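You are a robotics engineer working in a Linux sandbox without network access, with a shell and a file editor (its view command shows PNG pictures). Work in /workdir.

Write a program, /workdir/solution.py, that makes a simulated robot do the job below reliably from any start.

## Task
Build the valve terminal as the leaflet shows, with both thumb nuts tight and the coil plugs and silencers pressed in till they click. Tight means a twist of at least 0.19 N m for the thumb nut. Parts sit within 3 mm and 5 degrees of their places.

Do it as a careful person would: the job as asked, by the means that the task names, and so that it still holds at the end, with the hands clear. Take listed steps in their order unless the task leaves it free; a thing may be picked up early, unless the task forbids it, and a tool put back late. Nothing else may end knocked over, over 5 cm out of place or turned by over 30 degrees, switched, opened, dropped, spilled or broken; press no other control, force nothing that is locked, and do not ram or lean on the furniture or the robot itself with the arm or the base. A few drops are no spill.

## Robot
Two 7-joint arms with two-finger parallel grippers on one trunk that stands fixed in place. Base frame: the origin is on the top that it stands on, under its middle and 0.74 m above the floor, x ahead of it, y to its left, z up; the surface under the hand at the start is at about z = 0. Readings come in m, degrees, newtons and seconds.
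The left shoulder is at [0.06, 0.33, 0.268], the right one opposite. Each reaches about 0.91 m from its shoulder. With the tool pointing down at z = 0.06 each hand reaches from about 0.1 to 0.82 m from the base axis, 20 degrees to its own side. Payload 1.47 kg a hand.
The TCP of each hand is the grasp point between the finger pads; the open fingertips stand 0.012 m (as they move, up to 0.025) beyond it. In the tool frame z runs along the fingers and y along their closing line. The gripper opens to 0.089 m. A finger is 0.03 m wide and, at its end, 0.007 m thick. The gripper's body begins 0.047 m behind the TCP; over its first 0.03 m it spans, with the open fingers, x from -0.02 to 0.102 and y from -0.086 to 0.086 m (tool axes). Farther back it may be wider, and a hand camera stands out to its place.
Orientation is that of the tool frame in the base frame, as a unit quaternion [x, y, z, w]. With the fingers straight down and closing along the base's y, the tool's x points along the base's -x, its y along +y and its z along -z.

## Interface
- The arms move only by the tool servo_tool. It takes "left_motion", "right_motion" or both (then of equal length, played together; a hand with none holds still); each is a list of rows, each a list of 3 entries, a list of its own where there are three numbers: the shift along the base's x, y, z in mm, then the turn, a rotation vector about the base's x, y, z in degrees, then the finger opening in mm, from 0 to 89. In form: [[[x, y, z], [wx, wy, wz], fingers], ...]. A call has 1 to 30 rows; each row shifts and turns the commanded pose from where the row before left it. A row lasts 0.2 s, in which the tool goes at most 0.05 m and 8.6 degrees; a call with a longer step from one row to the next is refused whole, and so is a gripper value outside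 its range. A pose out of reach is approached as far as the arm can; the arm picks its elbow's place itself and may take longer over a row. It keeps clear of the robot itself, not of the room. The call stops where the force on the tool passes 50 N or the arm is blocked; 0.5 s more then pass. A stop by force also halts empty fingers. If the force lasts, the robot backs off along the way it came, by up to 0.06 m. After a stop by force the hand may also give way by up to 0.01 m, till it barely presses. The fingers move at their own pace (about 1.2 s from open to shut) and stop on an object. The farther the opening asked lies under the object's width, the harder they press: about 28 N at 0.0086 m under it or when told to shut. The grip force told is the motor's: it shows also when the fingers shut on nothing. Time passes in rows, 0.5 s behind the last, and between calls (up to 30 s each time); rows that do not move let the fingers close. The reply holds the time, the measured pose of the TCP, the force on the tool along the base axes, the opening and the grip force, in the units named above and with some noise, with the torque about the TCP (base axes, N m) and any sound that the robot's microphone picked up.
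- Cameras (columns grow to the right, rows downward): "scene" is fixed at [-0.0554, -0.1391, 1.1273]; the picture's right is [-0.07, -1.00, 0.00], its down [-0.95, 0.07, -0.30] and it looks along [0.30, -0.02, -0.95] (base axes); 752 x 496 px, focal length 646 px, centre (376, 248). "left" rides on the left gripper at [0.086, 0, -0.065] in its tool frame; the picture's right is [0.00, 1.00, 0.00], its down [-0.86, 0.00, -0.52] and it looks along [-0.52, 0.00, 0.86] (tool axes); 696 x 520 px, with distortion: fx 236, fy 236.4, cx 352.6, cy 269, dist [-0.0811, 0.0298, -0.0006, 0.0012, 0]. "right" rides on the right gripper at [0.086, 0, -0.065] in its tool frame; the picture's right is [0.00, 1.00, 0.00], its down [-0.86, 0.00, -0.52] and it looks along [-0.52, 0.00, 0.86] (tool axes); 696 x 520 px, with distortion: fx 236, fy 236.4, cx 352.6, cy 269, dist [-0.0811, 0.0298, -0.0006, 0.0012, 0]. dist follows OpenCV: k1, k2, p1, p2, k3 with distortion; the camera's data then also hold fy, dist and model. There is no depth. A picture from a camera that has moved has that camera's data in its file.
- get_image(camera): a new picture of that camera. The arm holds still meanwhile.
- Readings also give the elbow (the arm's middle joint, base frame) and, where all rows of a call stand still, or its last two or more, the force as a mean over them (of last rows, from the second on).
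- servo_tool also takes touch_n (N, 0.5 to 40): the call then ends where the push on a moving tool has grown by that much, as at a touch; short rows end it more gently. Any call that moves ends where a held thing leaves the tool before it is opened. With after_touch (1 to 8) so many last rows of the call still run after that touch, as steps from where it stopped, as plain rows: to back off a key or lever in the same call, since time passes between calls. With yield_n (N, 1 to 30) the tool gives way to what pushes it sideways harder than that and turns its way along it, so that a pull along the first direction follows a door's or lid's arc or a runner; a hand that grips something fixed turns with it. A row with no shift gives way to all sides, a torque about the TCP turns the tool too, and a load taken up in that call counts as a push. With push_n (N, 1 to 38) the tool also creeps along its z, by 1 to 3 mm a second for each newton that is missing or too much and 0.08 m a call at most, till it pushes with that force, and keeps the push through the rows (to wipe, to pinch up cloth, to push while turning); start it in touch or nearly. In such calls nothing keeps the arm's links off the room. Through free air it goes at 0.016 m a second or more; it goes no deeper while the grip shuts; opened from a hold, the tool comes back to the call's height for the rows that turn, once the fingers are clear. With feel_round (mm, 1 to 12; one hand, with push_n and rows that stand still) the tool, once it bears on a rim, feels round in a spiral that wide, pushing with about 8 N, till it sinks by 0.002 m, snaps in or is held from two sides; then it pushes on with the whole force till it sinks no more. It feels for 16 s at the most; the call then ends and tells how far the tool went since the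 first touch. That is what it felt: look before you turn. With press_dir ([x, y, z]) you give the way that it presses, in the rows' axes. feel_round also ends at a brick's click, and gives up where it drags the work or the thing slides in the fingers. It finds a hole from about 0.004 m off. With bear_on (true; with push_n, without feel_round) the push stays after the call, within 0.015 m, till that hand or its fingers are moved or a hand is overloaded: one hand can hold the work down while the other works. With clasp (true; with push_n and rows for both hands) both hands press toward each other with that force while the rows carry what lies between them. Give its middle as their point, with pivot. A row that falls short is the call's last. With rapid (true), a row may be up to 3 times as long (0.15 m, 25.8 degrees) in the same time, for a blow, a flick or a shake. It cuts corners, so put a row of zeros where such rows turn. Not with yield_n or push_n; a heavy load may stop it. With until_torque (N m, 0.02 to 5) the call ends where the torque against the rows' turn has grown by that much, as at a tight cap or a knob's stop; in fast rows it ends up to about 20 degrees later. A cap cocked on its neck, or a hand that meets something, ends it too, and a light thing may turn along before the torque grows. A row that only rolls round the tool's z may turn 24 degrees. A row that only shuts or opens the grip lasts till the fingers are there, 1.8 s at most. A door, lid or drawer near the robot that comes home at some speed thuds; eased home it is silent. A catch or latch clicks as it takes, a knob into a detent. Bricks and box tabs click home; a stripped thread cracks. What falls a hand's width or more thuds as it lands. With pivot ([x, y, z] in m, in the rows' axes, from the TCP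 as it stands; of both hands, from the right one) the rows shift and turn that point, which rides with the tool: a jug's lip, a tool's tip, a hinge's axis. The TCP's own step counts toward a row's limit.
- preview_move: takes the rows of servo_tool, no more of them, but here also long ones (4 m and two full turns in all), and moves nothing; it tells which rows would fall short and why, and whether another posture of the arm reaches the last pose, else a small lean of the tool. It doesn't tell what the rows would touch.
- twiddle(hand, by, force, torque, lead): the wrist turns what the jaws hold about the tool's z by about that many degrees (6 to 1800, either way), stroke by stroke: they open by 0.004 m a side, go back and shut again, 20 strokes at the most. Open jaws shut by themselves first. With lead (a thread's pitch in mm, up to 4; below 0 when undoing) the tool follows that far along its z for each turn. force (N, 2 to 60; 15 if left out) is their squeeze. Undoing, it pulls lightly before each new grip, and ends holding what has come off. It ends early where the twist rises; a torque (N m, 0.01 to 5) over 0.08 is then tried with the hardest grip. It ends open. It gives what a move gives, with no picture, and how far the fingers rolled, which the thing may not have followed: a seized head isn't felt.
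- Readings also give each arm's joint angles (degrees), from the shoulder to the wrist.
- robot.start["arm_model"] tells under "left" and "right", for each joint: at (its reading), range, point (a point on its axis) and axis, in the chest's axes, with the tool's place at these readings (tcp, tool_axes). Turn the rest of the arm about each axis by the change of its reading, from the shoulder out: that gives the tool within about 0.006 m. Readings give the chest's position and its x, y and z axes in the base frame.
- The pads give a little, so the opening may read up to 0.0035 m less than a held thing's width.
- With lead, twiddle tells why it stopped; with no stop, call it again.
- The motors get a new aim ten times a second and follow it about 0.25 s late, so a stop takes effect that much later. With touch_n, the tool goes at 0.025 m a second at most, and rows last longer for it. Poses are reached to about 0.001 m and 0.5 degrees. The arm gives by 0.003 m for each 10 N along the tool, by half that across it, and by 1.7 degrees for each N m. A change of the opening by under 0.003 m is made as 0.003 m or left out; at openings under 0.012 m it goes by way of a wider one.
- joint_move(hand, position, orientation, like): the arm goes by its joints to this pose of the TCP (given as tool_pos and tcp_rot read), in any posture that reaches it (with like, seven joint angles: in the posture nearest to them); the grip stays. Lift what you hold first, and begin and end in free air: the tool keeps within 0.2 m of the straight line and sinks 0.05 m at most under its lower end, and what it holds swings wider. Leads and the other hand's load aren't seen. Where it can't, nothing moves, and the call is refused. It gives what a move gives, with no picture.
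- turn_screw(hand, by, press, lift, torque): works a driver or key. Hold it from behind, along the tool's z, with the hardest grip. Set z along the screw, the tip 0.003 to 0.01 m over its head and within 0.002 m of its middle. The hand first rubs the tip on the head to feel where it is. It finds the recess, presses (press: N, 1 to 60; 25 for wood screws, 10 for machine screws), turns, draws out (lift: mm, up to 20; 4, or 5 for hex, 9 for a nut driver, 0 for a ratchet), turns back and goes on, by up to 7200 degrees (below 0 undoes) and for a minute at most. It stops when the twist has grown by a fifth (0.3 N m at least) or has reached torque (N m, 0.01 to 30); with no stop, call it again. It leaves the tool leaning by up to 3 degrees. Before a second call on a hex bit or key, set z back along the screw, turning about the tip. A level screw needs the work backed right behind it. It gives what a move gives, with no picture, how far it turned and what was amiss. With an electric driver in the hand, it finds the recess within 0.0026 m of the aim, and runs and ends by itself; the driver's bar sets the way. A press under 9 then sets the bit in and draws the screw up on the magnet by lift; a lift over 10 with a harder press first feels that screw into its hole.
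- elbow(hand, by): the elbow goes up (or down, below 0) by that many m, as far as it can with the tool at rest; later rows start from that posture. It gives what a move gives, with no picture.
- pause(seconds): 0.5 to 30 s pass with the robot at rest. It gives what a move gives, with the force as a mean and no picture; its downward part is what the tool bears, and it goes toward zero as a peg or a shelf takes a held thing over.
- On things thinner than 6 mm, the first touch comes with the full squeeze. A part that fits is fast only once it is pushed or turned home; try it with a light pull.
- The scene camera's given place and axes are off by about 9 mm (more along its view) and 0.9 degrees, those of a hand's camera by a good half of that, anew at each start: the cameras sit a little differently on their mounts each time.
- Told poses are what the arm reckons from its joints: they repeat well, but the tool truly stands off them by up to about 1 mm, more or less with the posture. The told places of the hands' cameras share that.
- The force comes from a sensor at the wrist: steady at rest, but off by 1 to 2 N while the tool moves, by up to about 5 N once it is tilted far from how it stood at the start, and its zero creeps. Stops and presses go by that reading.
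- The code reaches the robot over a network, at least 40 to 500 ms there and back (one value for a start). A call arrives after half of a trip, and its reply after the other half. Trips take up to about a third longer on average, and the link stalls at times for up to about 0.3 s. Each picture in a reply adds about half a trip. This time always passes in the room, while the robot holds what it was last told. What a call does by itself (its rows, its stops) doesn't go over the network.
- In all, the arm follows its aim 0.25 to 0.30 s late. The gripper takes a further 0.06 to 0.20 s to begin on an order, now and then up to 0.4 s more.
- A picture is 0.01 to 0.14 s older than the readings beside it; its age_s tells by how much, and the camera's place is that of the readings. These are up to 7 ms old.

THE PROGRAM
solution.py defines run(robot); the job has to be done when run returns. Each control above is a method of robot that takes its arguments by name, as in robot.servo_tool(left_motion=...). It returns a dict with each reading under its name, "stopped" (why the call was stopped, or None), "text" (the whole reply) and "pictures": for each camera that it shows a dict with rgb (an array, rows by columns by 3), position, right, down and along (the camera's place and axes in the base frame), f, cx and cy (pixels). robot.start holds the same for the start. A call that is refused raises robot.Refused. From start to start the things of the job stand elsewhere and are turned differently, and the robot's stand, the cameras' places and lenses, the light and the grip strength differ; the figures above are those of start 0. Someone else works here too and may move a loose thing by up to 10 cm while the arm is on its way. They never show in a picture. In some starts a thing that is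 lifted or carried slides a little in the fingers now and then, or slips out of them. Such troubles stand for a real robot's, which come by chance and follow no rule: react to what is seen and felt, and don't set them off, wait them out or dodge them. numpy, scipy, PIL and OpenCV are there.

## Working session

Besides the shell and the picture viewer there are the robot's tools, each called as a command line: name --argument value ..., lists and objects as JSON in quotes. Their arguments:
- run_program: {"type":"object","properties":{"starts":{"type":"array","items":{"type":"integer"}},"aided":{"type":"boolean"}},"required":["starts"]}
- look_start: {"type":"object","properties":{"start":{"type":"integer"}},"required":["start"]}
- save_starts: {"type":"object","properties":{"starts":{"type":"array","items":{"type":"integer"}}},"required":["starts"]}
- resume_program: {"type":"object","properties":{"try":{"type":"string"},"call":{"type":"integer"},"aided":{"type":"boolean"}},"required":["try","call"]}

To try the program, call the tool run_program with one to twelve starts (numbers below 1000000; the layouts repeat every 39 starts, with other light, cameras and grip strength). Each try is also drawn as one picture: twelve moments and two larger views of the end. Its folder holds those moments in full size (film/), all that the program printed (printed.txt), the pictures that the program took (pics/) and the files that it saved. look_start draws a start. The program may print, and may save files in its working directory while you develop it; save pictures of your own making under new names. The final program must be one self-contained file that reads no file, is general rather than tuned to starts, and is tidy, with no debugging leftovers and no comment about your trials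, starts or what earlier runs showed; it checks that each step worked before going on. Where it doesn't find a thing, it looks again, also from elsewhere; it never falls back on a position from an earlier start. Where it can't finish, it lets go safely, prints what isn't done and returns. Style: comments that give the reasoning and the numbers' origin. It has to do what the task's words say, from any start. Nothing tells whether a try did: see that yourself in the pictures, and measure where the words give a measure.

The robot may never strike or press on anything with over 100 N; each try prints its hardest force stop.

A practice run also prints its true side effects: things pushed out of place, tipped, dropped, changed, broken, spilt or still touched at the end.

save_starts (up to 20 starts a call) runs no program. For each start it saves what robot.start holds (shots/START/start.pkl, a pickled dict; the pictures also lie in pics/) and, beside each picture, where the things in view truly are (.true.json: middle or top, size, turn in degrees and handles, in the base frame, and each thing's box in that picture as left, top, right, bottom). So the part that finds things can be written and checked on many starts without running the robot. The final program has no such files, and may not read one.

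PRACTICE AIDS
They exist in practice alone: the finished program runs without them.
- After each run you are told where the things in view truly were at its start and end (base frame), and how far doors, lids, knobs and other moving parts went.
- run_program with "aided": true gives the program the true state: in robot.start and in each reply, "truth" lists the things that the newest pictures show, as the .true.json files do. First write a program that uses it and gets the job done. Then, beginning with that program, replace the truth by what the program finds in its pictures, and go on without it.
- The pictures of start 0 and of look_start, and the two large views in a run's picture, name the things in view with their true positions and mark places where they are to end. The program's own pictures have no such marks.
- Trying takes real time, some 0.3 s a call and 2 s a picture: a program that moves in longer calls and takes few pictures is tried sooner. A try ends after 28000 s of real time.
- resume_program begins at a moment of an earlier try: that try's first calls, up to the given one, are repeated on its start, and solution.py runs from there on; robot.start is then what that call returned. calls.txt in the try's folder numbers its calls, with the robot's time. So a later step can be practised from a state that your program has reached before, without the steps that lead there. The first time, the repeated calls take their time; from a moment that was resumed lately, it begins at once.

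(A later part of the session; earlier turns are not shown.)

run_program --starts '[64,300,29,30,31,32,33,34,35,36,37,38]' --aided false

```text
start 64: the program ran to its end; ended at 1997 s after 976 calls; force stops 0; side effects: none; picture: runs/035_start64/film.png
truly, at the start (base frame, m): solenoid valve middle [0.402, 0.467, 0.03], turned 167.0 degrees; solenoid valve middle [0.307, 0.443, 0.03], turned -57.0 degrees; solenoid valve middle [0.159, 0.315, 0.03], turned 174.0 degrees; solenoid valve middle [0.475, 0.533, 0.03], turned -166.0 degrees; blanking block middle [0.161, 0.526, 0.015], turned 0.0 degrees; clamp bar middle [0.112, 0.024, 0.005], turned -110.0 degrees; thumb nut middle [0.447, -0.296, 0.009], turned 175.0 degrees; thumb nut middle [0.294, -0.096, 0.009], turned -151.0 degrees; silencer middle [0.246, -0.342, 0.008], turned -59.0 degrees; silencer middle [0.124, -0.248, 0.008], turned 166.0 degrees; coil plug middle [0.216, 0.129, 0.009], turned 95.0 degrees; coil plug middle [0.551, -0.114, 0.009], turned -34.0 degrees; coil plug middle [0.344, -0.062, 0.009], turned -17.0 degrees; coil plug middle [0.242, -0.111, 0.009], turned -139.0 degrees; leaflet middle [0.512, 0.166, 0.133], turned -92.0 degrees; silencer holder middle [0.395, -0.12, 0.009], turned -90.0 degrees
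truly, at the end (base frame, m): solenoid valve middle [0.3, 0.242, 0.06], turned -90.0 degrees; solenoid valve middle [0.3, 0.206, 0.06], turned -90.0 degrees; solenoid valve middle [0.3, 0.17, 0.06], turned -90.0 degrees; solenoid valve middle [0.3, 0.098, 0.06], turned -90.0 degrees; blanking block middle [0.3, 0.134, 0.045], turned 90.0 degrees; clamp bar middle [0.288, 0.17, 0.065], turned 90.0 degrees; thumb nut middle [0.288, 0.292, 0.078], turned -105.0 degrees; thumb nut middle [0.288, 0.048, 0.078], turned 160.0 degrees; silencer middle [0.318, 0.325, 0.057], turned 94.0 degrees; silencer middle [0.318, 0.015, 0.057], turned 18.0 degrees; coil plug middle [0.316, 0.242, 0.095], turned 90.0 degrees; coil plug middle [0.316, 0.098, 0.096], turned -91.0 degrees; coil plug middle [0.316, 0.206, 0.095], turned -89.0 degrees; coil plug middle [0.316, 0.17, 0.095], turned -89.0 degrees; sensor carton middle [0.245, -0.8, 0.009], turned -6.0 degrees
fitting the white valve in station 3: the hand did not get through (out of reach)
fitting the blanking block in station 4: the hand did not get through (stopped in row 4 (left hand): the held thing left the tool)
fitting the left silencer: the hand did not get through (out of reach)
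fitting the right silencer: the hand did not get through (out of reach)
fitting the right silencer: the hand did not get through (out of reach)
real 2848 cpu 193 sim 1997 calls 976 pics 158 fitted 14

start 300: the program ran to its end; ended at 1699 s after 800 calls; force stops 0; side effects: none; picture: runs/035_start300/film.png
truly, at the start (base frame, m): solenoid valve middle [0.212, 0.434, 0.03], turned -41.0 degrees; solenoid valve middle [0.011, 0.412, 0.03], turned 71.0 degrees; solenoid valve middle [0.237, 0.51, 0.03], turned -172.0 degrees; solenoid valve middle [0.334, 0.627, 0.03], turned 133.0 degrees; blanking block middle [0.346, 0.479, 0.015], turned 142.0 degrees; clamp bar middle [0.177, 0.192, 0.005], turned -94.0 degrees; thumb nut middle [0.077, -0.046, 0.009], turned -39.0 degrees; thumb nut middle [0.161, -0.186, 0.009], turned 58.0 degrees; silencer middle [0.069, 0.207, 0.008], turned 164.0 degrees; silencer middle [0.277, -0.069, 0.008], turned 145.0 degrees; coil plug middle [0.317, -0.231, 0.009], turned 141.0 degrees; coil plug middle [0.125, -0.071, 0.009], turned 97.0 degrees; coil plug middle [0.385, -0.287, 0.009], turned -32.0 degrees; coil plug middle [0.158, 0.01, 0.009], turned 69.0 degrees; silencer holder middle [0.345, -0.12, 0.009], turned -90.0 degrees; leaflet middle [0.42, 0.185, 0.133], turned -95.0 degrees
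truly, at the end (base frame, m): solenoid valve middle [0.25, 0.242, 0.06], turned -90.0 degrees; solenoid valve middle [0.25, 0.206, 0.06], turned -90.0 degrees; solenoid valve middle [0.25, 0.17, 0.06], turned -90.0 degrees; solenoid valve middle [0.25, 0.098, 0.059], turned -90.0 degrees; blanking block middle [0.25, 0.134, 0.045], turned -90.0 degrees; clamp bar middle [0.239, 0.17, 0.065], turned -90.0 degrees; thumb nut middle [0.238, 0.292, 0.078], turned -100.0 degrees; thumb nut middle [0.238, 0.048, 0.078], turned 99.0 degrees; silencer middle [0.268, 0.325, 0.057], turned 74.0 degrees; silencer middle [0.268, 0.015, 0.057], turned -162.0 degrees; coil plug middle [0.266, 0.242, 0.096], turned -91.0 degrees; coil plug middle [0.266, 0.17, 0.095], turned -91.0 degrees; coil plug middle [0.266, 0.098, 0.095], turned -180.0 degrees; coil plug middle [0.266, 0.206, 0.096], turned -91.0 degrees; sensor carton middle [0.195, -0.8, 0.009], turned -6.0 degrees
real 2450 cpu 164 sim 1699 calls 800 pics 131 fitted 14

start 29: the program ran to its end; ended at 1789 s after 878 calls; force stops 0; side effects: none; picture: runs/035_start29/film.png
truly, at the start (base frame, m): solenoid valve middle [0.329, 0.085, 0.03], turned 97.0 degrees; solenoid valve middle [0.184, 0.236, 0.03], turned 55.0 degrees; solenoid valve middle [0.337, 0.019, 0.03], turned -155.0 degrees; solenoid valve middle [0.128, 0.139, 0.03], turned -116.0 degrees; blanking block middle [0.269, 0.174, 0.015], turned 25.0 degrees; clamp bar middle [0.115, -0.48, 0.005], turned 15.0 degrees; thumb nut middle [0.355, -0.255, 0.009], turned -124.0 degrees; thumb nut middle [0.225, -0.403, 0.009], turned -98.0 degrees; silencer middle [0.492, -0.479, 0.008], turned -8.0 degrees; silencer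 middle [0.428, -0.646, 0.008], turned 67.0 degrees; coil plug middle [0.35, -0.676, 0.009], turned 163.0 degrees; coil plug middle [0.145, -0.38, 0.009], turned 110.0 degrees; coil plug middle [0.092, -0.223, 0.009], turned 159.0 degrees; coil plug middle [0.195, -0.624, 0.009], turned -144.0 degrees; leaflet middle [0.565, -0.177, 0.133], turned -102.0 degrees
truly, at the end (base frame, m): solenoid valve middle [0.3, -0.158, 0.06], turned -90.0 degrees; solenoid valve middle [0.3, -0.302, 0.06], turned -90.0 degrees; solenoid valve middle [0.3, -0.23, 0.06], turned -90.0 degrees; solenoid valve middle [0.3, -0.194, 0.06], turned -90.0 degrees; blanking block middle [0.3, -0.266, 0.045], turned -90.0 degrees; clamp bar middle [0.288, -0.23, 0.065], turned 90.0 degrees; thumb nut middle [0.288, -0.108, 0.078], turned -83.0 degrees; thumb nut middle [0.288, -0.352, 0.078], turned -31.0 degrees; silencer middle [0.318, -0.385, 0.057], turned -108.0 degrees; silencer middle [0.318, -0.075, 0.057], turned 145.0 degrees; coil plug middle [0.316, -0.158, 0.095], turned 92.0 degrees; coil plug middle [0.316, -0.23, 0.096], turned 0.0 degrees; coil plug middle [0.316, -0.302, 0.095], turned 0.0 degrees; coil plug middle [0.316, -0.194, 0.095], turned 0.0 degrees
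fitting the coil plug in station 1: the coil plug lies otherwise than it seemed
fitting the coil plug in station 3: the hand did not get through (out of reach)
fitting the coil plug in station 3: the coil plug lies otherwise than it seemed
fitting the left silencer: the silencer does not go in
real 2557 cpu 176 sim 1789 calls 878 pics 139 fitted 14

start 30: the program ran to its end; ended at 715 s after 347 calls; force stops 0; side effects: none; picture: runs/035_start30/film.png
truly, at the start (base frame, m): solenoid valve middle [0.278, 0.001, 0.03], turned 165.0 degrees; solenoid valve middle [0.19, 0.055, 0.03], turned 48.0 degrees; solenoid valve middle [0.497, 0.007, 0.03], turned 79.0 degrees; solenoid valve middle [0.157, -0.035, 0.03], turned 30.0 degrees; blanking block middle [0.258, 0.256, 0.015], turned -29.0 degrees; clamp bar middle [0.225, -0.217, 0.005], turned -99.0 degrees; thumb nut middle [0.315, -0.685, 0.009], turned 155.0 degrees; thumb nut middle [0.039, -0.531, 0.009], turned 153.0 degrees; silencer middle [0.062, -0.442, 0.008], turned -152.0 degrees; silencer middle [0.142, -0.548, 0.008], turned 147.0 degrees; coil plug middle [0.384, -0.107, 0.009], turned 112.0 degrees; coil plug middle [0.344, -0.736, 0.009], turned -142.0 degrees; coil plug middle [0.456, -0.573, 0.009], turned -154.0 degrees; coil plug middle [0.21, -0.484, 0.009], turned -172.0 degrees; leaflet middle [0.551, -0.296, 0.133], turned -84.0 degrees
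truly, at the end (base frame, m): solenoid valve middle [0.3, -0.23, 0.06], turned -90.0 degrees; solenoid valve middle [0.3, -0.302, 0.06], turned -90.0 degrees; solenoid valve middle [0.3, -0.158, 0.06], turned -90.0 degrees; solenoid valve middle [0.3, -0.194, 0.06], turned -90.0 degrees; blanking block middle [0.3, -0.266, 0.045], turned 90.0 degrees; clamp bar middle [0.289, -0.229, 0.066], turned -90.0 degrees; thumb nut middle [0.288, -0.108, 0.078], turned 78.0 degrees; thumb nut middle [0.039, -0.531, 0.009], turned 153.0 degrees; silencer middle [0.062, -0.442, 0.008], turned -152.0 degrees; silencer middle [0.142, -0.548, 0.008], turned 147.0 degrees; coil plug middle [0.384, -0.107, 0.009], turned 112.0 degrees; coil plug middle [0.344, -0.736, 0.009], turned -142.0 degrees; coil plug middle [0.456, -0.573, 0.009], turned -154.0 degrees; coil plug middle [0.21, -0.484, 0.009], turned -172.0 degrees
fitting the right thumb nut: the robot refuses the way
fitting the right thumb nut: the robot refuses the way
fitting the right thumb nut: the robot refuses the way
fitting the right thumb nut: the robot refuses the way
fitting the right thumb nut: the robot refuses the way
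Stopped: fitting the right thumb nut does not succeed. Not done: fitting the right thumb nut, running down the right thumb nut, tightening the right thumb nut, tightening the left thumb nut, retightening the right thumb nut, fitting the coil plug in station 1, pressing in the coil plug in station 1, fitting the coil plug in station 2, pressing in the coil plug in station 2, fitting the coil plug in station 3, pressing in the coil plug in station 3, fitting the coil plug in station 5, pressing in the coil plug in station 5, fitting the left silencer, pressing in the left silencer, fitting the right silencer, pressing in the right silencer.
real 1076 cpu 103 sim 714 calls 347 pics 64 fitted 7

start 31: the program ran to its end; ended at 1481 s after 655 calls; force stops 0; side effects: none; picture: runs/035_start31/film.png
truly, at the start (base frame, m): solenoid valve middle [0.157, 0.09, 0.03], turned -132.0 degrees; solenoid valve middle [0.36, 0.179, 0.03], turned 87.0 degrees; solenoid valve middle [0.142, -0.065, 0.03], turned -137.0 degrees; solenoid valve middle [0.404, -0.036, 0.03], turned 163.0 degrees; blanking block middle [0.388, 0.263, 0.015], turned -167.0 degrees; clamp bar middle [0.227, -0.082, 0.005], turned -85.0 degrees; thumb nut middle [0.251, -0.514, 0.009], turned 64.0 degrees; thumb nut middle [0.462, -0.564, 0.009], turned 8.0 degrees; silencer middle [0.235, -0.419, 0.008], turned -152.0 degrees; silencer middle [0.411, -0.184, 0.008], turned 117.0 degrees; coil plug middle [0.157, -0.232, 0.009], turned 77.0 degrees; coil plug middle [0.355, -0.521, 0.009], turned -3.0 degrees; coil plug middle [0.329, -0.415, 0.009], turned 70.0 degrees; coil plug middle [0.098, -0.417, 0.009], turned 77.0 degrees; leaflet middle [0.583, -0.135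, 0.133], turned -80.0 degrees; silencer holder middle [0.395, -0.42, 0.009], turned -90.0 degrees
truly, at the end (base frame, m): solenoid valve middle [0.3, -0.058, 0.06], turned -90.0 degrees; solenoid valve middle [0.3, -0.202, 0.06], turned -90.0 degrees; solenoid valve middle [0.3, -0.13, 0.06], turned -90.0 degrees; solenoid valve middle [0.3, -0.094, 0.06], turned -90.0 degrees; blanking block middle [0.3, -0.166, 0.045], turned 90.0 degrees; clamp bar middle [0.288, -0.131, 0.065], turned -90.0 degrees; thumb nut middle [0.288, -0.252, 0.078], turned -56.0 degrees; silencer middle [0.318, -0.285, 0.057], turned 7.0 degrees; coil plug middle [0.316, -0.13, 0.095], turned 0.0 degrees; coil plug middle [0.316, -0.094, 0.095], turned -3.0 degrees; coil plug middle [0.316, -0.058, 0.095], turned 179.0 degrees; coil plug middle [0.316, -0.202, 0.095], turned -1.0 degrees
real 2203 cpu 99 sim 1480 calls 655 pics 107 fitted 14

start 32: the program ran to its end; ended at 1760 s after 796 calls; force stops 0; side effects: none; picture: runs/035_start32/film.png
truly, at the start (base frame, m): solenoid valve middle [0.365, 0.222, 0.03], turned -167.0 degrees; solenoid valve middle [0.38, 0.538, 0.03], turned 139.0 degrees; solenoid valve middle [0.173, 0.411, 0.03], turned -7.0 degrees; solenoid valve middle [0.356, 0.459, 0.03], turned 21.0 degrees; blanking block middle [0.156, 0.499, 0.015], turned 161.0 degrees; clamp bar middle [0.225, 0.223, 0.005], turned -92.0 degrees; thumb nut middle [0.209, -0.274, 0.009], turned 53.0 degrees; thumb nut middle [0.269, -0.246, 0.009], turned -31.0 degrees; silencer middle [0.362, 0.021, 0.008], turned 134.0 degrees; silencer middle [0.283, -0.126, 0.008], turned 49.0 degrees; coil plug middle [0.132, -0.174, 0.009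], turned 131.0 degrees; coil plug middle [0.193, 0.018, 0.009], turned -94.0 degrees; coil plug middle [0.559, -0.104, 0.009], turned 146.0 degrees; coil plug middle [0.157, 0.019, 0.009], turned -89.0 degrees; leaflet middle [0.524, 0.174, 0.133], turned -85.0 degrees; silencer holder middle [0.395, -0.12, 0.009], turned -90.0 degrees
truly, at the end (base frame, m): solenoid valve middle [0.3, 0.242, 0.06], turned -90.0 degrees; solenoid valve middle [0.3, 0.098, 0.06], turned -90.0 degrees; solenoid valve middle [0.3, 0.17, 0.06], turned -90.0 degrees; solenoid valve middle [0.3, 0.206, 0.06], turned -90.0 degrees; blanking block middle [0.3, 0.134, 0.045], turned -90.0 degrees; clamp bar middle [0.287, 0.171, 0.065], turned -90.0 degrees; thumb nut middle [0.288, 0.048, 0.078], turned -173.0 degrees; thumb nut middle [0.288, 0.292, 0.078], turned -68.0 degrees; silencer middle [0.318, 0.015, 0.057], turned -159.0 degrees; silencer middle [0.318, 0.325, 0.057], turned 117.0 degrees; coil plug middle [0.316, 0.098, 0.095], turned -89.0 degrees; coil plug middle [0.316, 0.242, 0.095], turned 2.0 degrees; coil plug middle [0.316, 0.17, 0.095], turned 91.0 degrees; coil plug middle [0.316, 0.206, 0.095], turned -90.0 degrees; sensor carton middle [0.245, -0.8, 0.009], turned -6.0 degrees
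fitting the coil plug in station 3: the arm was stopped on its way
fitting the coil plug in station 3: the coil plug is not between the fingers
real 2508 cpu 158 sim 1760 calls 796 pics 132 fitted 14

start 33: the program ran to its end; ended at 1881 s after 827 calls; force stops 0; side effects: none; picture: runs/035_start33/film.png
truly, at the start (base frame, m): solenoid valve middle [0.309, 0.391, 0.03], turned 179.0 degrees; solenoid valve middle [0.08, 0.118, 0.03], turned 55.0 degrees; solenoid valve middle [0.396, -0.007, 0.03], turned -55.0 degrees; solenoid valve middle [0.177, 0.343, 0.03], turned 19.0 degrees; blanking block middle [0.424, 0.265, 0.015], turned -176.0 degrees; clamp bar middle [0.231, 0.159, 0.005], turned -99.0 degrees; thumb nut middle [0.238, -0.136, 0.009], turned -127.0 degrees; thumb nut middle [0.128, -0.124, 0.009], turned -28.0 degrees; silencer middle [0.346, -0.298, 0.008], turned -38.0 degrees; silencer middle [0.188, -0.188, 0.008], turned 175.0 degrees; coil plug middle [0.38, 0.067, 0.009], turned -82.0 degrees; coil plug middle [0.352, -0.416, 0.009], turned 131.0 degrees; coil plug middle [0.272, -0.229, 0.009], turned -34.0 degrees; coil plug middle [0.034, -0.167, 0.009], turned -28.0 degrees; silencer holder middle [0.395, -0.27, 0.009], turned -90.0 degrees; leaflet middle [0.575, 0.067, 0.133], turned -97.0 degrees
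truly, at the end (base frame, m): solenoid valve middle [0.3, 0.02, 0.06], turned -90.0 degrees; solenoid valve middle [0.3, 0.056, 0.06], turned -90.0 degrees; solenoid valve middle [0.3, 0.092, 0.06], turned -90.0 degrees; solenoid valve middle [0.3, -0.052, 0.059], turned -90.0 degrees; blanking block middle [0.3, -0.016, 0.045], turned 90.0 degrees; clamp bar middle [0.289, 0.021, 0.065], turned -90.0 degrees; thumb nut middle [0.288, -0.102, 0.078], turned -129.0 degrees; thumb nut middle [0.288, 0.142, 0.079], turned 43.0 degrees; silencer middle [0.318, -0.135, 0.057], turned 26.0 degrees; silencer middle [0.318, 0.175, 0.057], turned -49.0 degrees; coil plug middle [0.316, 0.057, 0.096], turned 1.0 degrees; coil plug middle [0.316, -0.052, 0.095], turned 1.0 degrees; coil plug middle [0.316, 0.093, 0.096], turned 180.0 degrees; coil plug middle [0.316, 0.02, 0.095], turned 1.0 degrees
fitting the left silencer: the silencer lies otherwise than it seemed
fitting the right silencer: the silencer lies otherwise than it seemed
real 2699 cpu 160 sim 1881 calls 827 pics 135 fitted 14

start 34: the program ran to its end; ended at 1396 s after 656 calls; force stops 0; side effects: none; picture: runs/035_start34/film.png
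truly, at the start (base frame, m): solenoid valve middle [0.386, 0.479, 0.03], turned 92.0 degrees; solenoid valve middle [0.333, 0.397, 0.03], turned 36.0 degrees; solenoid valve middle [0.703, 0.408, 0.03], turned -174.0 degrees; solenoid valve middle [0.468, 0.23, 0.03], turned 164.0 degrees; blanking block middle [0.571, 0.477, 0.015], turned 126.0 degrees; clamp bar middle [0.258, 0.243, 0.005], turned -145.0 degrees; thumb nut middle [0.139, 0.234, 0.009], turned 53.0 degrees; thumb nut middle [0.421, 0.114, 0.009], turned 105.0 degrees; silencer middle [0.051, -0.105, 0.008], turned -115.0 degrees; coil plug middle [0.038, 0.12, 0.009], turned -150.0 degrees; coil plug middle [0.354, -0.151, 0.009], turned 13.0 degrees; coil plug middle [0.097, 0.044, 0.009], turned 99.0 degrees; coil plug middle [-0.034, 0.105, 0.009], turned -103.0 degrees; leaflet middle [0.553, 0.035, 0.133], turned -129.0 degrees; silencer holder middle [0.194, -0.081, 0.009], turned -135.0 degrees
truly, at the end (base frame, m): solenoid valve middle [0.333, 0.191, 0.06], turned -135.0 degrees; solenoid valve middle [0.282, 0.14, 0.06], turned -135.0 degrees; solenoid valve middle [0.383, 0.241, 0.06], turned -135.0 degrees; solenoid valve middle [0.358, 0.216, 0.06], turned -135.0 degrees; blanking block middle [0.307, 0.165, 0.045], turned -135.0 degrees; clamp bar middle [0.323, 0.2, 0.065], turned -135.0 degrees; thumb nut middle [0.238, 0.113, 0.078], turned 38.0 degrees; thumb nut middle [0.41, 0.286, 0.078], turned 176.0 degrees; silencer middle [-0.094, -0.004, 0.008], turned -31.0 degrees; silencer middle [0.051, -0.105, 0.008], turned -115.0 degrees; coil plug middle [0.369, 0.205, 0.095], turned -45.0 degrees; coil plug middle [0.344, 0.179, 0.096], turned 45.0 degrees; coil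 plug middle [0.395, 0.23, 0.095], turned -45.0 degrees; coil plug middle [-0.064, 0.177, 0.009], turned -103.0 degrees; leaflet middle [0.555, 0.034, 0.133], turned -129.0 degrees; silencer holder middle [0.194, -0.081, 0.009], turned -135.0 degrees
fitting the coil plug in station 3: the arm was stopped on its way
fitting the coil plug in station 5: the robot refuses the way
fitting the coil plug in station 5: the robot refuses the way
fitting the coil plug in station 5: the robot refuses the way
fitting the coil plug in station 5: the robot refuses the way
fitting the coil plug in station 5: the robot refuses the way
Stopped: fitting the coil plug in station 5 does not succeed. Not done: fitting the coil plug in station 5, pressing in the coil plug in station 5, fitting the left silencer, pressing in the left silencer, fitting the right silencer, pressing in the right silencer.
real 2124 cpu 147 sim 1396 calls 656 pics 111 fitted 11

start 35: the program ran to its end; ended at 1523 s after 689 calls; force stops 0; side effects: none; picture: runs/035_start35/film.png
truly, at the start (base frame, m): solenoid valve middle [0.372, 0.311, 0.03], turned -15.0 degrees; solenoid valve middle [0.171, 0.217, 0.03], turned -36.0 degrees; solenoid valve middle [0.318, 0.175, 0.03], turned -23.0 degrees; solenoid valve middle [0.216, 0.031, 0.03], turned -86.0 degrees; blanking block middle [0.139, 0.112, 0.015], turned -140.0 degrees; clamp bar middle [0.212, -0.205, 0.005], turned -94.0 degrees; thumb nut middle [0.379, -0.301, 0.009], turned 13.0 degrees; thumb nut middle [0.221, -0.432, 0.009], turned 74.0 degrees; silencer middle [0.32, -0.393, 0.008], turned 8.0 degrees; silencer middle [0.307, -0.481, 0.008], turned -142.0 degrees; coil plug middle [0.123, -0.08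, 0.009], turned 139.0 degrees; coil plug middle [0.269, -0.401, 0.009], turned -117.0 degrees; coil plug middle [0.223, -0.577, 0.009], turned -7.0 degrees; coil plug middle [0.256, -0.63, 0.009], turned 68.0 degrees; leaflet middle [0.545, -0.105, 0.133], turned -97.0 degrees
truly, at the end (base frame, m): solenoid valve middle [0.3, -0.058, 0.06], turned -90.0 degrees; solenoid valve middle [0.3, -0.202, 0.059], turned -90.0 degrees; solenoid valve middle [0.3, -0.13, 0.06], turned -90.0 degrees; solenoid valve middle [0.3, -0.094, 0.06], turned -90.0 degrees; blanking block middle [0.3, -0.166, 0.045], turned -90.0 degrees; clamp bar middle [0.289, -0.131, 0.065], turned -90.0 degrees; thumb nut middle [0.288, -0.008, 0.079], turned 107.0 degrees; thumb nut middle [0.288, -0.252, 0.078], turned -31.0 degrees; silencer middle [0.318, -0.285, 0.057], turned -94.0 degrees; silencer middle [0.318, 0.025, 0.057], turned -14.0 degrees; coil plug middle [0.316, -0.202, 0.095], turned -1.0 degrees; coil plug middle [0.316, -0.13, 0.095], turned 0.0 degrees; coil plug middle [0.316, -0.058, 0.096], turned 1.0 degrees; coil plug middle [0.316, -0.094, 0.096], turned -1.0 degrees
fitting the blue valve in station 5: the hand did not get through (stopped in row 1 (left hand): the held thing left the tool)
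real 2215 cpu 119 sim 1523 calls 689 pics 115 fitted 14

start 36: the program ran to its end; ended at 1945 s after 809 calls; force stops 0; side effects: none; picture: runs/035_start36/film.png
truly, at the start (base frame, m): solenoid valve middle [0.208, -0.065, 0.03], turned -136.0 degrees; solenoid valve middle [0.083, 0.13, 0.03], turned -11.0 degrees; solenoid valve middle [0.39, 0.254, 0.03], turned 113.0 degrees; solenoid valve middle [0.478, 0.21, 0.03], turned -115.0 degrees; blanking block middle [0.381, -0.082, 0.015], turned -60.0 degrees; clamp bar middle [0.094, -0.251, 0.005], turned 2.0 degrees; thumb nut middle [0.52, -0.477, 0.009], turned 149.0 degrees; thumb nut middle [0.338, -0.548, 0.009], turned 146.0 degrees; silencer middle [0.271, -0.421, 0.008], turned -138.0 degrees; silencer middle [0.276, -0.513, 0.008], turned -105.0 degrees; coil plug middle [0.368, -0.229, 0.009], turned 17.0 degrees; coil plug middle [0.077, -0.474, 0.009], turned -90.0 degrees; coil plug middle [0.389, -0.175, 0.009], turned 3.0 degrees; coil plug middle [0.206, -0.609, 0.009], turned 161.0 degrees; leaflet middle [0.544, -0.066, 0.133], turned -90.0 degrees
truly, at the end (base frame, m): solenoid valve middle [0.3, -0.058, 0.059], turned -90.0 degrees; solenoid valve middle [0.3, -0.202, 0.06], turned -90.0 degrees; solenoid valve middle [0.3, -0.13, 0.06], turned -90.0 degrees; solenoid valve middle [0.3, -0.094, 0.06], turned -90.0 degrees; blanking block middle [0.3, -0.166, 0.045], turned 90.0 degrees; clamp bar middle [0.288, -0.13, 0.065], turned 90.0 degrees; thumb nut middle [0.288, -0.008, 0.078], turned -12.0 degrees; thumb nut middle [0.288, -0.252, 0.079], turned -104.0 degrees; silencer middle [0.318, -0.285, 0.057], turned 3.0 degrees; silencer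 middle [0.318, 0.025, 0.057], turned 158.0 degrees; coil plug middle [0.316, -0.202, 0.096], turned -2.0 degrees; coil plug middle [0.316, -0.094, 0.095], turned -1.0 degrees; coil plug middle [0.316, -0.058, 0.095], turned -2.0 degrees; coil plug middle [0.316, -0.13, 0.095], turned 3.0 degrees
fitting the white valve in station 1: the arm was stopped on its way
fitting the left thumb nut: the thumb nut is not between the fingers
fitting the coil plug in station 5: the coil plug slipped
real 2859 cpu 166 sim 1945 calls 809 pics 133 fitted 14

start 37: the program ran to its end; ended at 1666 s after 689 calls; force stops 1, the hardest at 50 N; side effects: none; picture: runs/035_start37/film.png
truly, at the start (base frame, m): solenoid valve middle [0.379, 0.061, 0.03], turned -179.0 degrees; solenoid valve middle [0.196, 0.376, 0.03], turned 67.0 degrees; solenoid valve middle [0.166, 0.446, 0.03], turned 169.0 degrees; solenoid valve middle [0.349, 0.523, 0.03], turned 135.0 degrees; blanking block middle [0.423, 0.474, 0.015], turned -20.0 degrees; clamp bar middle [0.234, 0.162, 0.005], turned 85.0 degrees; thumb nut middle [0.472, -0.2, 0.009], turned -31.0 degrees; thumb nut middle [0.28, -0.255, 0.009], turned -88.0 degrees; silencer middle [0.539, -0.111, 0.008], turned -43.0 degrees; silencer middle [0.411, -0.027, 0.008], turned 81.0 degrees; coil plug middle [0.263, -0.195, 0.009], turned 52.0 degrees; coil plug middle [0.171, -0.008, 0.009], turned -22.0 degrees; coil plug middle [0.131, -0.147, 0.009], turned 87.0 degrees; coil plug middle [0.305, -0.096, 0.009], turned -113.0 degrees; leaflet middle [0.559, 0.154, 0.133], turned -89.0 degrees; silencer holder middle [0.395, -0.12, 0.009], turned -90.0 degrees
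truly, at the end (base frame, m): solenoid valve middle [0.3, 0.242, 0.06], turned -90.0 degrees; solenoid valve middle [0.3, 0.098, 0.059], turned -90.0 degrees; solenoid valve middle [0.3, 0.17, 0.06], turned -90.0 degrees; solenoid valve middle [0.3, 0.206, 0.06], turned -90.0 degrees; blanking block middle [0.3, 0.134, 0.045], turned 90.0 degrees; clamp bar middle [0.289, 0.17, 0.065], turned 90.0 degrees; thumb nut middle [0.288, 0.292, 0.078], turned 126.0 degrees; thumb nut middle [0.288, 0.048, 0.078], turned 89.0 degrees; silencer middle [0.318, 0.015, 0.057], turned -139.0 degrees; silencer middle [0.318, 0.325, 0.057], turned 101.0 degrees; coil plug middle [0.316, 0.242, 0.096], turned 0.0 degrees; coil plug middle [0.316, 0.206, 0.095], turned -91.0 degrees; coil plug middle [0.316, 0.17, 0.095], turned 0.0 degrees; coil plug middle [0.316, 0.098, 0.095], turned -90.0 degrees; sensor carton middle [0.245, -0.8, 0.009], turned -6.0 degrees
real 2374 cpu 146 sim 1666 calls 689 pics 108 fitted 14

start 38: the program ran to its end; ended at 2095 s after 962 calls; force stops 0; side effects: none; picture: runs/035_start38/film.png
truly, at the start (base frame, m): solenoid valve middle [0.131, 0.111, 0.03], turned 10.0 degrees; solenoid valve middle [0.062, 0.203, 0.03], turned -108.0 degrees; solenoid valve middle [0.156, 0.454, 0.03], turned 73.0 degrees; solenoid valve middle [0.309, 0.411, 0.03], turned -87.0 degrees; blanking block middle [0.302, 0.531, 0.015], turned 1.0 degrees; clamp bar middle [0.224, 0.116, 0.005], turned -92.0 degrees; thumb nut middle [0.168, 0.044, 0.009], turned -22.0 degrees; thumb nut middle [0.164, -0.287, 0.009], turned 88.0 degrees; silencer middle [0.286, -0.25, 0.008], turned -81.0 degrees; silencer middle [0.228,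 -0.075, 0.008], turned 23.0 degrees; coil plug middle [0.57, -0.126, 0.009], turned -127.0 degrees; coil plug middle [0.582, -0.203, 0.009], turned -77.0 degrees; coil plug middle [0.348, -0.153, 0.009], turned 17.0 degrees; coil plug middle [0.218, -0.232, 0.009], turned -177.0 degrees; leaflet middle [0.489, 0.138, 0.133], turned -93.0 degrees; silencer holder middle [0.395, -0.22, 0.009], turned -90.0 degrees
truly, at the end (base frame, m): solenoid valve middle [0.3, 0.142, 0.06], turned -91.0 degrees; solenoid valve middle [0.3, 0.106, 0.06], turned -90.0 degrees; solenoid valve middle [0.3, 0.07, 0.06], turned -90.0 degrees; solenoid valve middle [0.3, -0.002, 0.06], turned -90.0 degrees; blanking block middle [0.3, 0.034, 0.045], turned 90.0 degrees; clamp bar middle [0.289, 0.071, 0.065], turned 90.0 degrees; thumb nut middle [0.288, 0.192, 0.078], turned 29.0 degrees; thumb nut middle [0.288, -0.052, 0.078], turned -32.0 degrees; silencer middle [0.318, -0.085, 0.057], turned -79.0 degrees; silencer middle [0.318, 0.225, 0.057], turned -79.0 degrees; coil plug middle [0.316, 0.106, 0.095], turned 0.0 degrees; coil plug middle [0.316, 0.142, 0.096], turned -179.0 degrees; coil plug middle [0.316, 0.07, 0.095], turned -179.0 degrees; coil plug middle [0.316, -0.002, 0.095], turned -178.0 degrees
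fitting the blue valve in station 2: the arm was stopped on its way
fitting the blue valve in station 5: the arm was stopped on its way
fitting the coil plug in station 2: the arm was stopped on its way
fitting the right silencer: the silencer lies otherwise than it seemed
real 2972 cpu 223 sim 2095 calls 962 pics 152 fitted 14
```

```bash
cd /workdir; L=runs/035_start30/log.txt; n=$(grep -n "DONE running down the left thumb nut" $L | cut -d: -f1); tail -n +$n $L | cut -c1-250 | head -70
```

```text
DONE running down the left thumb nut 642s
  #292 647s servo r  [ 287.7 -107.3  122.2] F [-0.1 -0.1 -0.1] w 88.7 T [0. 0. 0.] q [ -6 -31  52 154  32  50 166] dR    
  #293 649s joint r  [ 342.5 -352.2  137.8] F [ 0.4 -0.2  0. ] w 88.7 T [0.02 0.07 0.  ] q [-35 -37  34 161  21  52 159] dR    dq 0.5
  #294 650s joint r  [ 217.7 -523.4  138.1] F [ 0.3 -0.1 -0.3] w 88.7 T [0.01 0.05 0.  ] q [-64 -43  17 167  11  53 153] dR    dq 0.2
  #295 652s joint r  [  48.2 -546.2  120.4] F [ 0.3 -0.2 -0.1] w 88.7 T [0.03 0.05 0.01] q [-92 -48  -1 174  -1  55 147] dR    dq 1.4
  #296 PIC 058_r by visit
   obs 15 things 1.5s  +thumb(39,-531,9|56,0 s1.2 t2.6) +silen(62,-442,8|-61,93 s1.2 t2.6) +silen(143,-548,8|-123,93 s1.0 t2.5)
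INSPECTED thumb nut [  40.32 -532.77    8.6 ]
AGAIN fitting the right thumb nut 652s
PICK thumb nut [  39. -531.    9.] right fits cost 0 53 29 real 994
  #297 659s servo r  [  48.3 -546.2  120.3] F [ 0.4 -0.2 -0.1] w 44.0 T [0.02 0.06 0.01] q [-92 -48  -1 174  -1  55 147] dR    
  #298 662s joint r  [  50.3 -532.4  137.2] F [ 0.1 -0.3 -0.4] w 44.0 T [0.05 0.03 0.01] q [-116  -61   26  173   25   66   68] dR    dq 2.1
   REFUSED joint_move it found no way there; nothing moved [-144.  -76.   57.  173.   56.   80.  -14.]
  #300 664s joint r  [  62.8 -519.9  146.6] F [ 0.1 -0.3 -0.4] w 44.0 T [0.05 0.01 0.02] q [-146  -57   44  162   37   87   19] dR    dq 0.3
   REFUSED joint_move it found no way there; nothing moved [-144.  -76.   57.  173.   56.   80.  -14.]
  #302 665s joint r  [  51.5 -545.8  182.3] F [ 0.2  0.1 -0.1] w 44.0 T [-0.02  0.02  0.01] q [-159  -56   38  158   43   94   -3] dR    dq 0.6
   REFUSED joint_move it found no way there; nothing moved [-144.  -76.   57.  173.   56.   80.  -14.]
  #304 666s joint r  [  28.2 -532.3  154.6] F [ 0.2 -0.1 -0.1] w 44.0 T [0.02 0.05 0.02] q [-152  -65   54  158   35   85  -10] dR    dq 5.1
   REFUSED joint_move it found no way there; nothing moved [-144.  -76.   57.  173.   56.   80.  -14.]
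SAY fitting the right thumb nut: the robot refuses the way
  #306 PIC 059_r by recover
   obs 15 things 0.1s  
AGAIN fitting the right thumb nut 666s
PICK thumb nut [  39. -531.    9.] right fits cost 0 66 30 real 1011
   REFUSED joint_move it found no way there; nothing moved [-144.  -76.   57.  173.   56.   80.  -44.]
  #308 671s joint r  [  46.8 -524.8  159. ] F [ 0.1 -0.3 -0.3] w 44.0 T [0.04 0.   0.03] q [-159  -59   43  160   41   93  -40] dR    dq 4.1
   REFUSED joint_move it found no way there; nothing moved [-144.  -76.   57.  173.   56.   80.  -44.]
  #310 673s joint r  [  56.6 -544.4  165. ] F [ 0.   0.1 -0.3] w 44.0 T [0.   0.   0.01] q [-142  -56   34  163   38   83  -64] dR    dq 2.5
   REFUSED joint_move it found no way there; nothing moved [-144.  -76.   57.  173.   56.   80.  -44.]
  #312 674s joint r  [ 114.5 -554.6  153.7] F [-0.1 -0.1 -0.5] w 44.0 T [ 0.03 -0.04  0.02] q [-142  -39   39  157   42   85  -63] dR    dq 1.0
  #313 676s joint r  [ 179.6 -561.   156.2] F [ 0.1 -0.3 -0.5] w 44.0 T [ 0.04 -0.04  0.04] q [-136  -20   40  150   45   86  -61] dR    dq 6.5
  #314 677s joint r  [ 130.7 -541.5  119.2] F [ 0.4  0.1 -0.2] w 44.0 T [-0.01  0.05  0.02] q [-138  -45   47  162   48   80  -51] dR    dq 5.1
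   REFUSED joint_move it found no way there; nothing moved [-144.  -76.   57.  173.   56.   80.  -44.]
SAY fitting the right thumb nut: the robot refuses the way
  #316 PIC 060_r by recover
   obs 15 things 0.7s  +coil (212,-484,9|-83,90 s1.0 t2.7) +silen(143,-548,8|-124,93 s1.3 t2.4)
AGAIN fitting the right thumb nut 677s
PICK thumb nut [  39. -531.    9.] right fits cost 0 81 30 real 1026
  #317 682s joint r  [  91.1 -536.5  108.5] F [ 0.3 -0.4 -0.3] w 44.0 T [0.04 0.04 0.03] q [-137  -56   48  168   48   76  -60] dR    dq 4.5
   REFUSED joint_move it found no way there; nothing moved [-144.  -76.   57.  173.   56.   80.  -74.]
  #319 683s joint r  [  67.1 -520.3  129.3] F [ 0.4  0.1 -0.5] w 44.0 T [0.01 0.04 0.02] q [-150  -57   49  163   42   87  -63] dR    dq 5.4
   REFUSED joint_move it found no way there; nothing moved [-144.  -76.   57.  173.   56.   80.  -74.]
  #321 685s joint r  [  56.3 -544.4  165.3] F [ 0.  -0.2 -0.4] w 44.0 T [0.02 0.   0.02] q [-139  -55   31  163   36   81  -91] dR    dq 5.9
   REFUSED joint_move it found no way there; nothing moved [-144.  -76.   57.  173.   56.   80.  -74.]
  #323 686s joint r  [  53.8 -533.8  148.6] F [ 0.  -0.3  0. ] w 44.0 T [0.02 0.   0.02] q [-152  -65   45  164   45   89  -77] dR    dq 5.6
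   REFUSED joint_move it found no way there; nothing moved [-144.  -76.   57.  173.   56.   80.  -74.]
SAY fitting the right thumb nut: the robot refuses the way
  #325 PIC 061_r by recover
   obs 15 things 0.2s  
AGAIN fitting the right thumb nut 686s
PICK thumb nut [  39. -531.    9.] right fits cost 0 96 30 real 1040
   REFUSED joint_move it found no way there; nothing moved [-144.  -76.   57.  173.   56.   80. -104.]
  #327 692s joint r  [  70.2 -520.6  153.6] F [-0.2  0.  -0.7] w 44.0 T [ 0.04 -0.01  0.  ] q [-151  -60   55  155   36   93  -89] dR    dq 6.2
   REFUSED joint_move it found no way there; nothing moved [-144.  -76.   57.  173.   56.   80. -104.]
  #329 694s joint r  [  49.6 -525.   165.2] F [ 0.2  0.1 -0.3] w 44.0 T [-0.01  0.03  0.01] q [-139  -64   37  164   33   84 -101] dR    dq 6.1
   REFUSED joint_move it found no way there; nothing moved [-144.  -76.   57.  173.   56.   80. -104.]
  #331 695s joint r  [  53.  -529.7  150.2] F [-0.5 -0.1 -0.1] w 44.0 T [ 0.   -0.06 -0.01] q [-149  -66   49  162   40   88 -108] dR    dq 6.1
   REFUSED joint_move it found no way there; nothing moved [-144.  -76.   57.  173.   56.   80. -104.]
SAY fitting the right thumb nut: the robot refuses the way
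  #333 PIC 062_r by recover
   obs 15 things 0.2s  
AGAIN fitting the right thumb nut 695s
PICK thumb nut [  39. -531.    9.] right fits cost 0 111 30 real 1054
   REFUSED joint_move it found no way there; nothing moved [-144.  -76.   57.  173.   56.   80. -134.]
  #335 701s joint r  [  45.9 -552.4  184.9] F [ 0.3  0.  -0.4] w 44.0 T [-0.01  0.03  0.01] q [-154  -57   36  159   41   89 -122] dR    dq 7.0
   REFUSED joint_move it found no way there; nothing moved [-144.  -76.   57.  173.   56.   80. -134.]
  #337 703s joint r  [  54.5 -532.3  150. ] F [ 0.2 -0.2 -0.2] w 44.0 T [0.03 0.03 0.02] q [-150  -64   48  161   41   88 -136] dR    dq 6.3
   REFUSED joint_move it found no way there; nothing moved [-144.  -76.   57.  173.   56.   80. -134.]
  #339 705s joint r  [ 125.  -533.4  155.1] F [-0.1 -0.2 -0.3] w 44.0 T [ 0.03 -0.01  0.01] q [-127  -67   47  162   42   85 -135] dR    dq 3.8
  #340 706s joint r  [ 197.2 -508.5  160.2] F [ 0.  -0.1 -0.3] w 44.0 T [0.01 0.   0.01] q [ -92  -60   37  165   34   73 -123] dR    dq 4.7
```

```bash
cd /workdir; L=runs/035_start34/log.txt; n=$(grep -n "DONE pressing in the coil plug in station 3" $L | cut -d: -f1); tail -n +$n $L | cut -c1-250 | head -60; grep -n -i "force" runs/035_start37/log.txt | grep -v "'force'" | cut -c1-300 | head
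```

```text
DONE pressing in the coil plug in station 3 1240s
DRAG coil plug [-35. 106.   9.] left way [-14.  69.   0.] tool z [ 0.  0. -1.] cost 59
  #553 1247s joint l  [173.   96.6 191.4] F [0.8 0.8 0.4] w 0.0 T [-0.12  0.13  0.01] q [ 45 -40  13 156  15  68  -2] dR    dq 0.9
  #554 1249s joint l  [  3.8 123.4 201.2] F [1.  1.  0.2] w 0.0 T [-0.14  0.14  0.05] q [ 62 -57  25 160  31  84  12] dR    dq 0.8
  #555 1250s joint l  [-41.5 115.8  97.3] F [0.6 1.  0.3] w 0.0 T [-0.15  0.08  0.  ] q [ 66 -58  57 168  52  65  47] dR    dq 1.8
  #556 PIC 102_l by look_again
   obs 15 things 0.5s  +coil (-33,106,9|-12,90 s1.4 t2.8)
  #557 1253s servo l {'touch_n': 8} [-40.  116.9  67.9] F [0.5 1.1 0.3] w 0.0 T [-0.17  0.07  0.  ] q [ 80 -38  46 172  40  44  58] dR    
  #558 1254s servo l {'touch_n': 8} [-40.4 116.3  48.3] F [0.5 1.  0.3] w 0.0 T [-0.15  0.09  0.  ] q [ 84 -30  43 174  36  35  62] dR    
  #559 1256s servo l {'touch_n': 3} [-40.3 116.1  42.2] F [0.6 0.8 0.7] w 0.0 T [-0.15  0.08  0.  ] q [ 84 -27  42 174  35  32  62] dR  stopped in row 7 (left hand): the force on the tool changed by as much  
  #560 1257s servo l {'push_n': np.float64(5.3)} [-40.4 115.8  42.1] F [1.4 3.2 7.1] w 0.0 T [-0.12  0.04  0.01] q [ 84 -27  42 174  35  32  63] dR    
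  #561 1259s servo l {'touch_n': 15, 'push_n': np.float64(5.3)} [-42.9 124.9  42.2] F [ 0.6 -0.6  4.7] w 0.0 T [-0.18  0.05  0.  ] q [ 90 -28  38 176  34  32  65] dR    
  #562 1260s servo l {'touch_n': 15, 'push_n': np.float64(5.3)} [-45.4 134.9  42.1] F [ 0.4 -0.5  4.1] w 0.0 T [-0.17  0.08  0.  ] q [ 96 -30  34 177  31  32  69] dR    
  #563 1262s servo l {'touch_n': 15, 'push_n': np.float64(5.3)} [-46.5 144.3  41.9] F [ 0.7 -0.9  4.7] w 0.0 T [-0.18  0.06 -0.01] q [101 -32  30 179  29  32  72] dR    
  #564 1263s servo l {'touch_n': 15, 'push_n': np.float64(5.3)} [-49.1 154.9  42.1] F [ 0.6 -0.8  4.7] w 0.0 T [-0.19  0.04 -0.02] q [107 -34  26 181  26  33  76] dR    
  #565 1264s servo l {'touch_n': 15, 'push_n': np.float64(5.3)} [-49.  156.4  42.1] F [ 0.3 -0.8  4.9] w 0.0 T [-0.2   0.05 -0.01] q [107 -34  26 181  26  33  76] dR   {'left hand out of reach, approached as far as the arm can': "row 1 (row 1: the ar
  #566 1265s servo l {'touch_n': 15, 'push_n': np.float64(5.3)} [-49.  156.4  42.1] F [ 0.4 -0.7  5. ] w 0.0 T [-0.21  0.04 -0.01] q [107 -34  26 181  26  33  76] dR   {'left hand out of reach, approached as far as the arm can': "row 1 (row 1: the ar
  #567 1266s servo l {'touch_n': 15, 'push_n': np.float64(5.3)} [-49.  156.4  42.1] F [ 0.4 -0.9  4.9] w 0.0 T [-0.19  0.05 -0.01] q [107 -34  26 181  26  33  76] dR   {'left hand out of reach, approached as far as the arm can': "row 1 (row 1: the ar
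  #568 1268s servo l {'touch_n': 15} [-48.4 157.4  64.7] F [0.5 1.  0. ] w 0.0 T [-0.16  0.08  0.  ] q [107 -43  24 180  25  42  77] dR    
  #569 1269s servo l {'touch_n': 10} [-47.6 157.3  94.7] F [0.6 0.8 0.1] w 0.0 T [-0.12  0.1  -0.01] q [106 -51  23 178  22  53  77] dR    
  #570 PIC 103_l by drag
   obs 15 things 0.5s  +coil (-42,144,9|-13,90 s1.4 t2.7)
   truth after []
AGAIN fitting the coil plug in station 5 1269s
PICK coil plug [-42. 144.   9.] left STAGE to [297. -29.   9.] cost 12 46 12 real 1958
  #571 1274s servo l  [-47.8 157.3  94.4] F [0.5 1.  0. ] w 38.1 T [-0.15  0.08 -0.01] q [106 -51  23 178  22  53  77] dR    
   REFUSED joint_move it found no way there; nothing moved [ 72. -70.  56. 172.  54.  75. 156.]
  #573 1276s joint l  [-49.5 143.4 169. ] F [0.4 1.2 0.2] w 38.1 T [-0.14  0.05  0.05] q [ 85 -53  14 167  31  74 113] dR    dq 2.6
  #574 1278s joint l  [-61.8 147.9 144.7] F [0.6 1.2 0.2] w 38.1 T [-0.18  0.08  0.03] q [ 79 -62  35 169  42  75 134] dR    dq 1.0
   REFUSED joint_move it found no way there; nothing moved [ 72. -70.  56. 172.  54.  75. 156.]
  #576 1279s joint l  [-73.  148.5 208. ] F [0.4 1.1 0.1] w 38.1 T [-0.18  0.06  0.  ] q [ 70 -71  38 158  40  90 150] dR    dq 1.1
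   REFUSED joint_move it found no way there; nothing moved [ 72. -70.  56. 172.  54.  75. 156.]
  #578 1281s joint l  [-244.7  154.5  182.8] F [0.6 1.1 0.2] w 38.1 T [-0.17  0.09 -0.04] q [ 81 -54  68 141  36  68 146] dR    dq 0.8
   REFUSED joint_move it found no way there; nothing moved [ 72. -70.  56. 172.  54.  75. 156.]
SAY fitting the coil plug in station 5: the robot refuses the way
  #580 PIC 104_l by recover
   obs 15 things 0.2s  
AGAIN fitting the coil plug in station 5 1281s
PICK coil plug [-42. 144.   9.] left STAGE to [126.   1.   9.] cost 25 60 10 real 1974
  #581 1285s servo l  [-244.4  154.2  182.8] F [0.5 1.1 0.2] w 46.9 T [-0.17  0.08 -0.04] q [ 82 -54  68 141  36  68 146] dR    
   REFUSED joint_move it found no way there; nothing moved [ 72. -69.  56. 172.  53.  73.  66.]
  #583 1287s joint l  [-121.8  146.4  178.6] F [0.2 1.  0. ] w 46.9 T [-0.16  0.04 -0.04] q [ 79 -66  55 154  38  79  97] dR    dq 0.3
   REFUSED joint_move it found no way there; nothing moved [ 72. -69.  56. 172.  53.  73.  66.]
  #585 1288s joint l  [-67.4 152.7 141.4] F [0.1 1.1 0. ] w 46.9 T [-0.18  0.02 -0.03] q [ 69 -60  56 158  38  82  76] dR    dq 0.5
   REFUSED joint_move it found no way there; nothing moved [ 72. -69.  56. 172.  53.  73.  66.]
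  #587 1290s joint l  [-41.8 135.1 181.7] F [0.  0.9 0. ] w 46.9 T [-0.14  0.01  0.04] q [ 74 -53  20 164  36  80  56] dR    dq 1.0
   REFUSED joint_move it found no way there; nothing moved [ 72. -69.  56. 172.  53.  73.  66.]
SAY fitting the coil plug in station 5: the robot refuses the way
  #589 PIC 105_l by recover
   obs 15 things 0.1s  
AGAIN fitting the coil plug in station 5 1290s
PICK coil plug [-42. 144.   9.] left STAGE to [126.   1.   9.] cost 25 76 10 real 1989
  #590 1296s joint l  [ 15.6 105.5 226.6] F [0.2 0.9 0.1] w 46.9 T [-0.14  0.03  0.03] q [ 68 -48  15 154  25  83 -16] dR    dq 0.4
  #591 1298s joint l  [ 93.6  91.5 269.3] F [0.1 1.1 0. ] w 46.9 T [-0.16  0.02  0.03] q [ 62 -43   9 145  13  86 -88] dR    dq 0.2
  #592 1299s joint l  [ 69.7 113.6 265. ] F [0.3 0.6 0.2] w 46.9 T [-0.11  0.06  0.01] q [ 69 -48  11 147  10  88 -98] dR    dq 1.4
  #593 1301s joint l  [-54.7 143.9 127.2] F [0.3 0.8 0.3] w 46.9 T [-0.15  0.05  0.01] q [ 71 -65  46 169  49  76 -63] dR    dq 1.1
   REFUSED joint_move it found no way there; nothing moved [  72.  -69.   56.  172.   53.   73. -114.]
  #595 1302s joint l  [-58.3 163.7 146.8] F [0.3 0.8 0. ] w 46.9 T [-0.12  0.04  0.03] q [ 65 -60  40 165  45  87 -94] dR    dq 1.0
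   REFUSED joint_move it found no way there; nothing moved [  72.  -69.   56.  172.   53.   73. -114.]
  #597 1304s joint l  [-61.2 151.3 143.9] F [0.1 1.4 0.1] w 46.9 T [-0.19  0.02 -0.04] q [  69  -64   57  158   38   82 -104] dR    dq 3.4
74:  #56 112s servo r {'touch_n': 5} [291.2 242.   77.6] F [ 0.  -0.3  0.7] w 22.1 T [-0.01  0.02  0.01] q [  66   38    3   89   -2   53 -111] dR [ 0.  -0.3  0.3] stopped in row 4 (right hand): the force on the tool changed by as muc  
123:  #90 173s servo l {'touch_n': 5} [289.7 206.6  76.9] F [ 0.3 -0.3 -1.2] w 22.1 T [ 0.05  0.06 -0.01] q [  30  -26   -2  170   -1   36 -151] dR [-0.3  0.1  0. ] stopped in row 5 (left hand): the force on the tool changed by as much  
165:  #120 234s servo l {'touch_n': 3} [400.8 164.1  27.1] F [-1.2  1.4  0. ] w 22.1 T [-0.15 -0.07  0.09] q [ -59   36   56  146   58   36 -152] dR  stopped in row 6 (left hand): the force on the tool changed by as much  
203:  #148 280s servo r {'touch_n': 5} [291.  170.4  78.1] F [-0.6  0.   0.7] w 22.1 T [-0.06 -0.1   0.01] q [  63   26    2  108   -2   46 -114] dR [-0.1  0.1 -0.2] stopped in row 3 (right hand): the force on the tool changed by as muc  
244:  #180 338s servo l {'touch_n': 3} [112.8 117.9  25.7] F [0.1 0.3 0.8] w 54.1 T [ 0.01  0.02 -0.01] q [   4   46   55  131  -15   81 -144] dR  stopped in row 6 (left hand): the force on the tool changed by as much  
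282:  #208 394s servo r {'touch_n': 5} [290.   98.1  71.5] F [-0.6  0.   0.4] w 22.1 T [-0.09 -0.07  0.01] q [  62   16   -1  124    0   39 -119] dR [0.1 0.  0.1] stopped in row 7 (right hand): the force on the tool changed by as muc  
322:  #236 439s servo l {'touch_n': 5} [289.4 133.6  76.6] F [ 0.1  0.4 -0.6] w 22.1 T [-0.06  0.05 -0.01] q [  43  -16   -2  162   -1   34 -138] dR [-0.1  0.2  0.3] stopped in row 5 (left hand): the force on the tool changed by as much  
349:  #257 505s servo r {'touch_n': 3} [230.4  96.6  34.4] F [-0.3  0.6  0.4] w 0.0 T [-0.06 -0.06  0.01] q [ 64  18   4 131  -2  32 -20] dR  stopped in row 7 (right hand): the force on the tool changed by as muc  
388:  #285 548s servo r {'touch_n': 5} [288.  133.8  86.7] F [-0.1  0.4 -0.3] w 14.0 T [-0.07 -0.02  0.01] q [ 62  20   2 116  -1  44 -25] dR [ 0.2  0.2 -0.1] stopped in row 14 (right hand): the force on the tool changed by as mu  
425:  #310 583s servo r {'touch_n': 5} [288.2 292.  108.2] F [-0.2  0.8 -0.6] w 24.4 T [-0.13 -0.03  0.02] q [ 61  46  14  71 -11  65 -15] dR [-0.2 -0.2  0.2] stopped in row 5 (right hand): the force on the tool changed by as muc  
```

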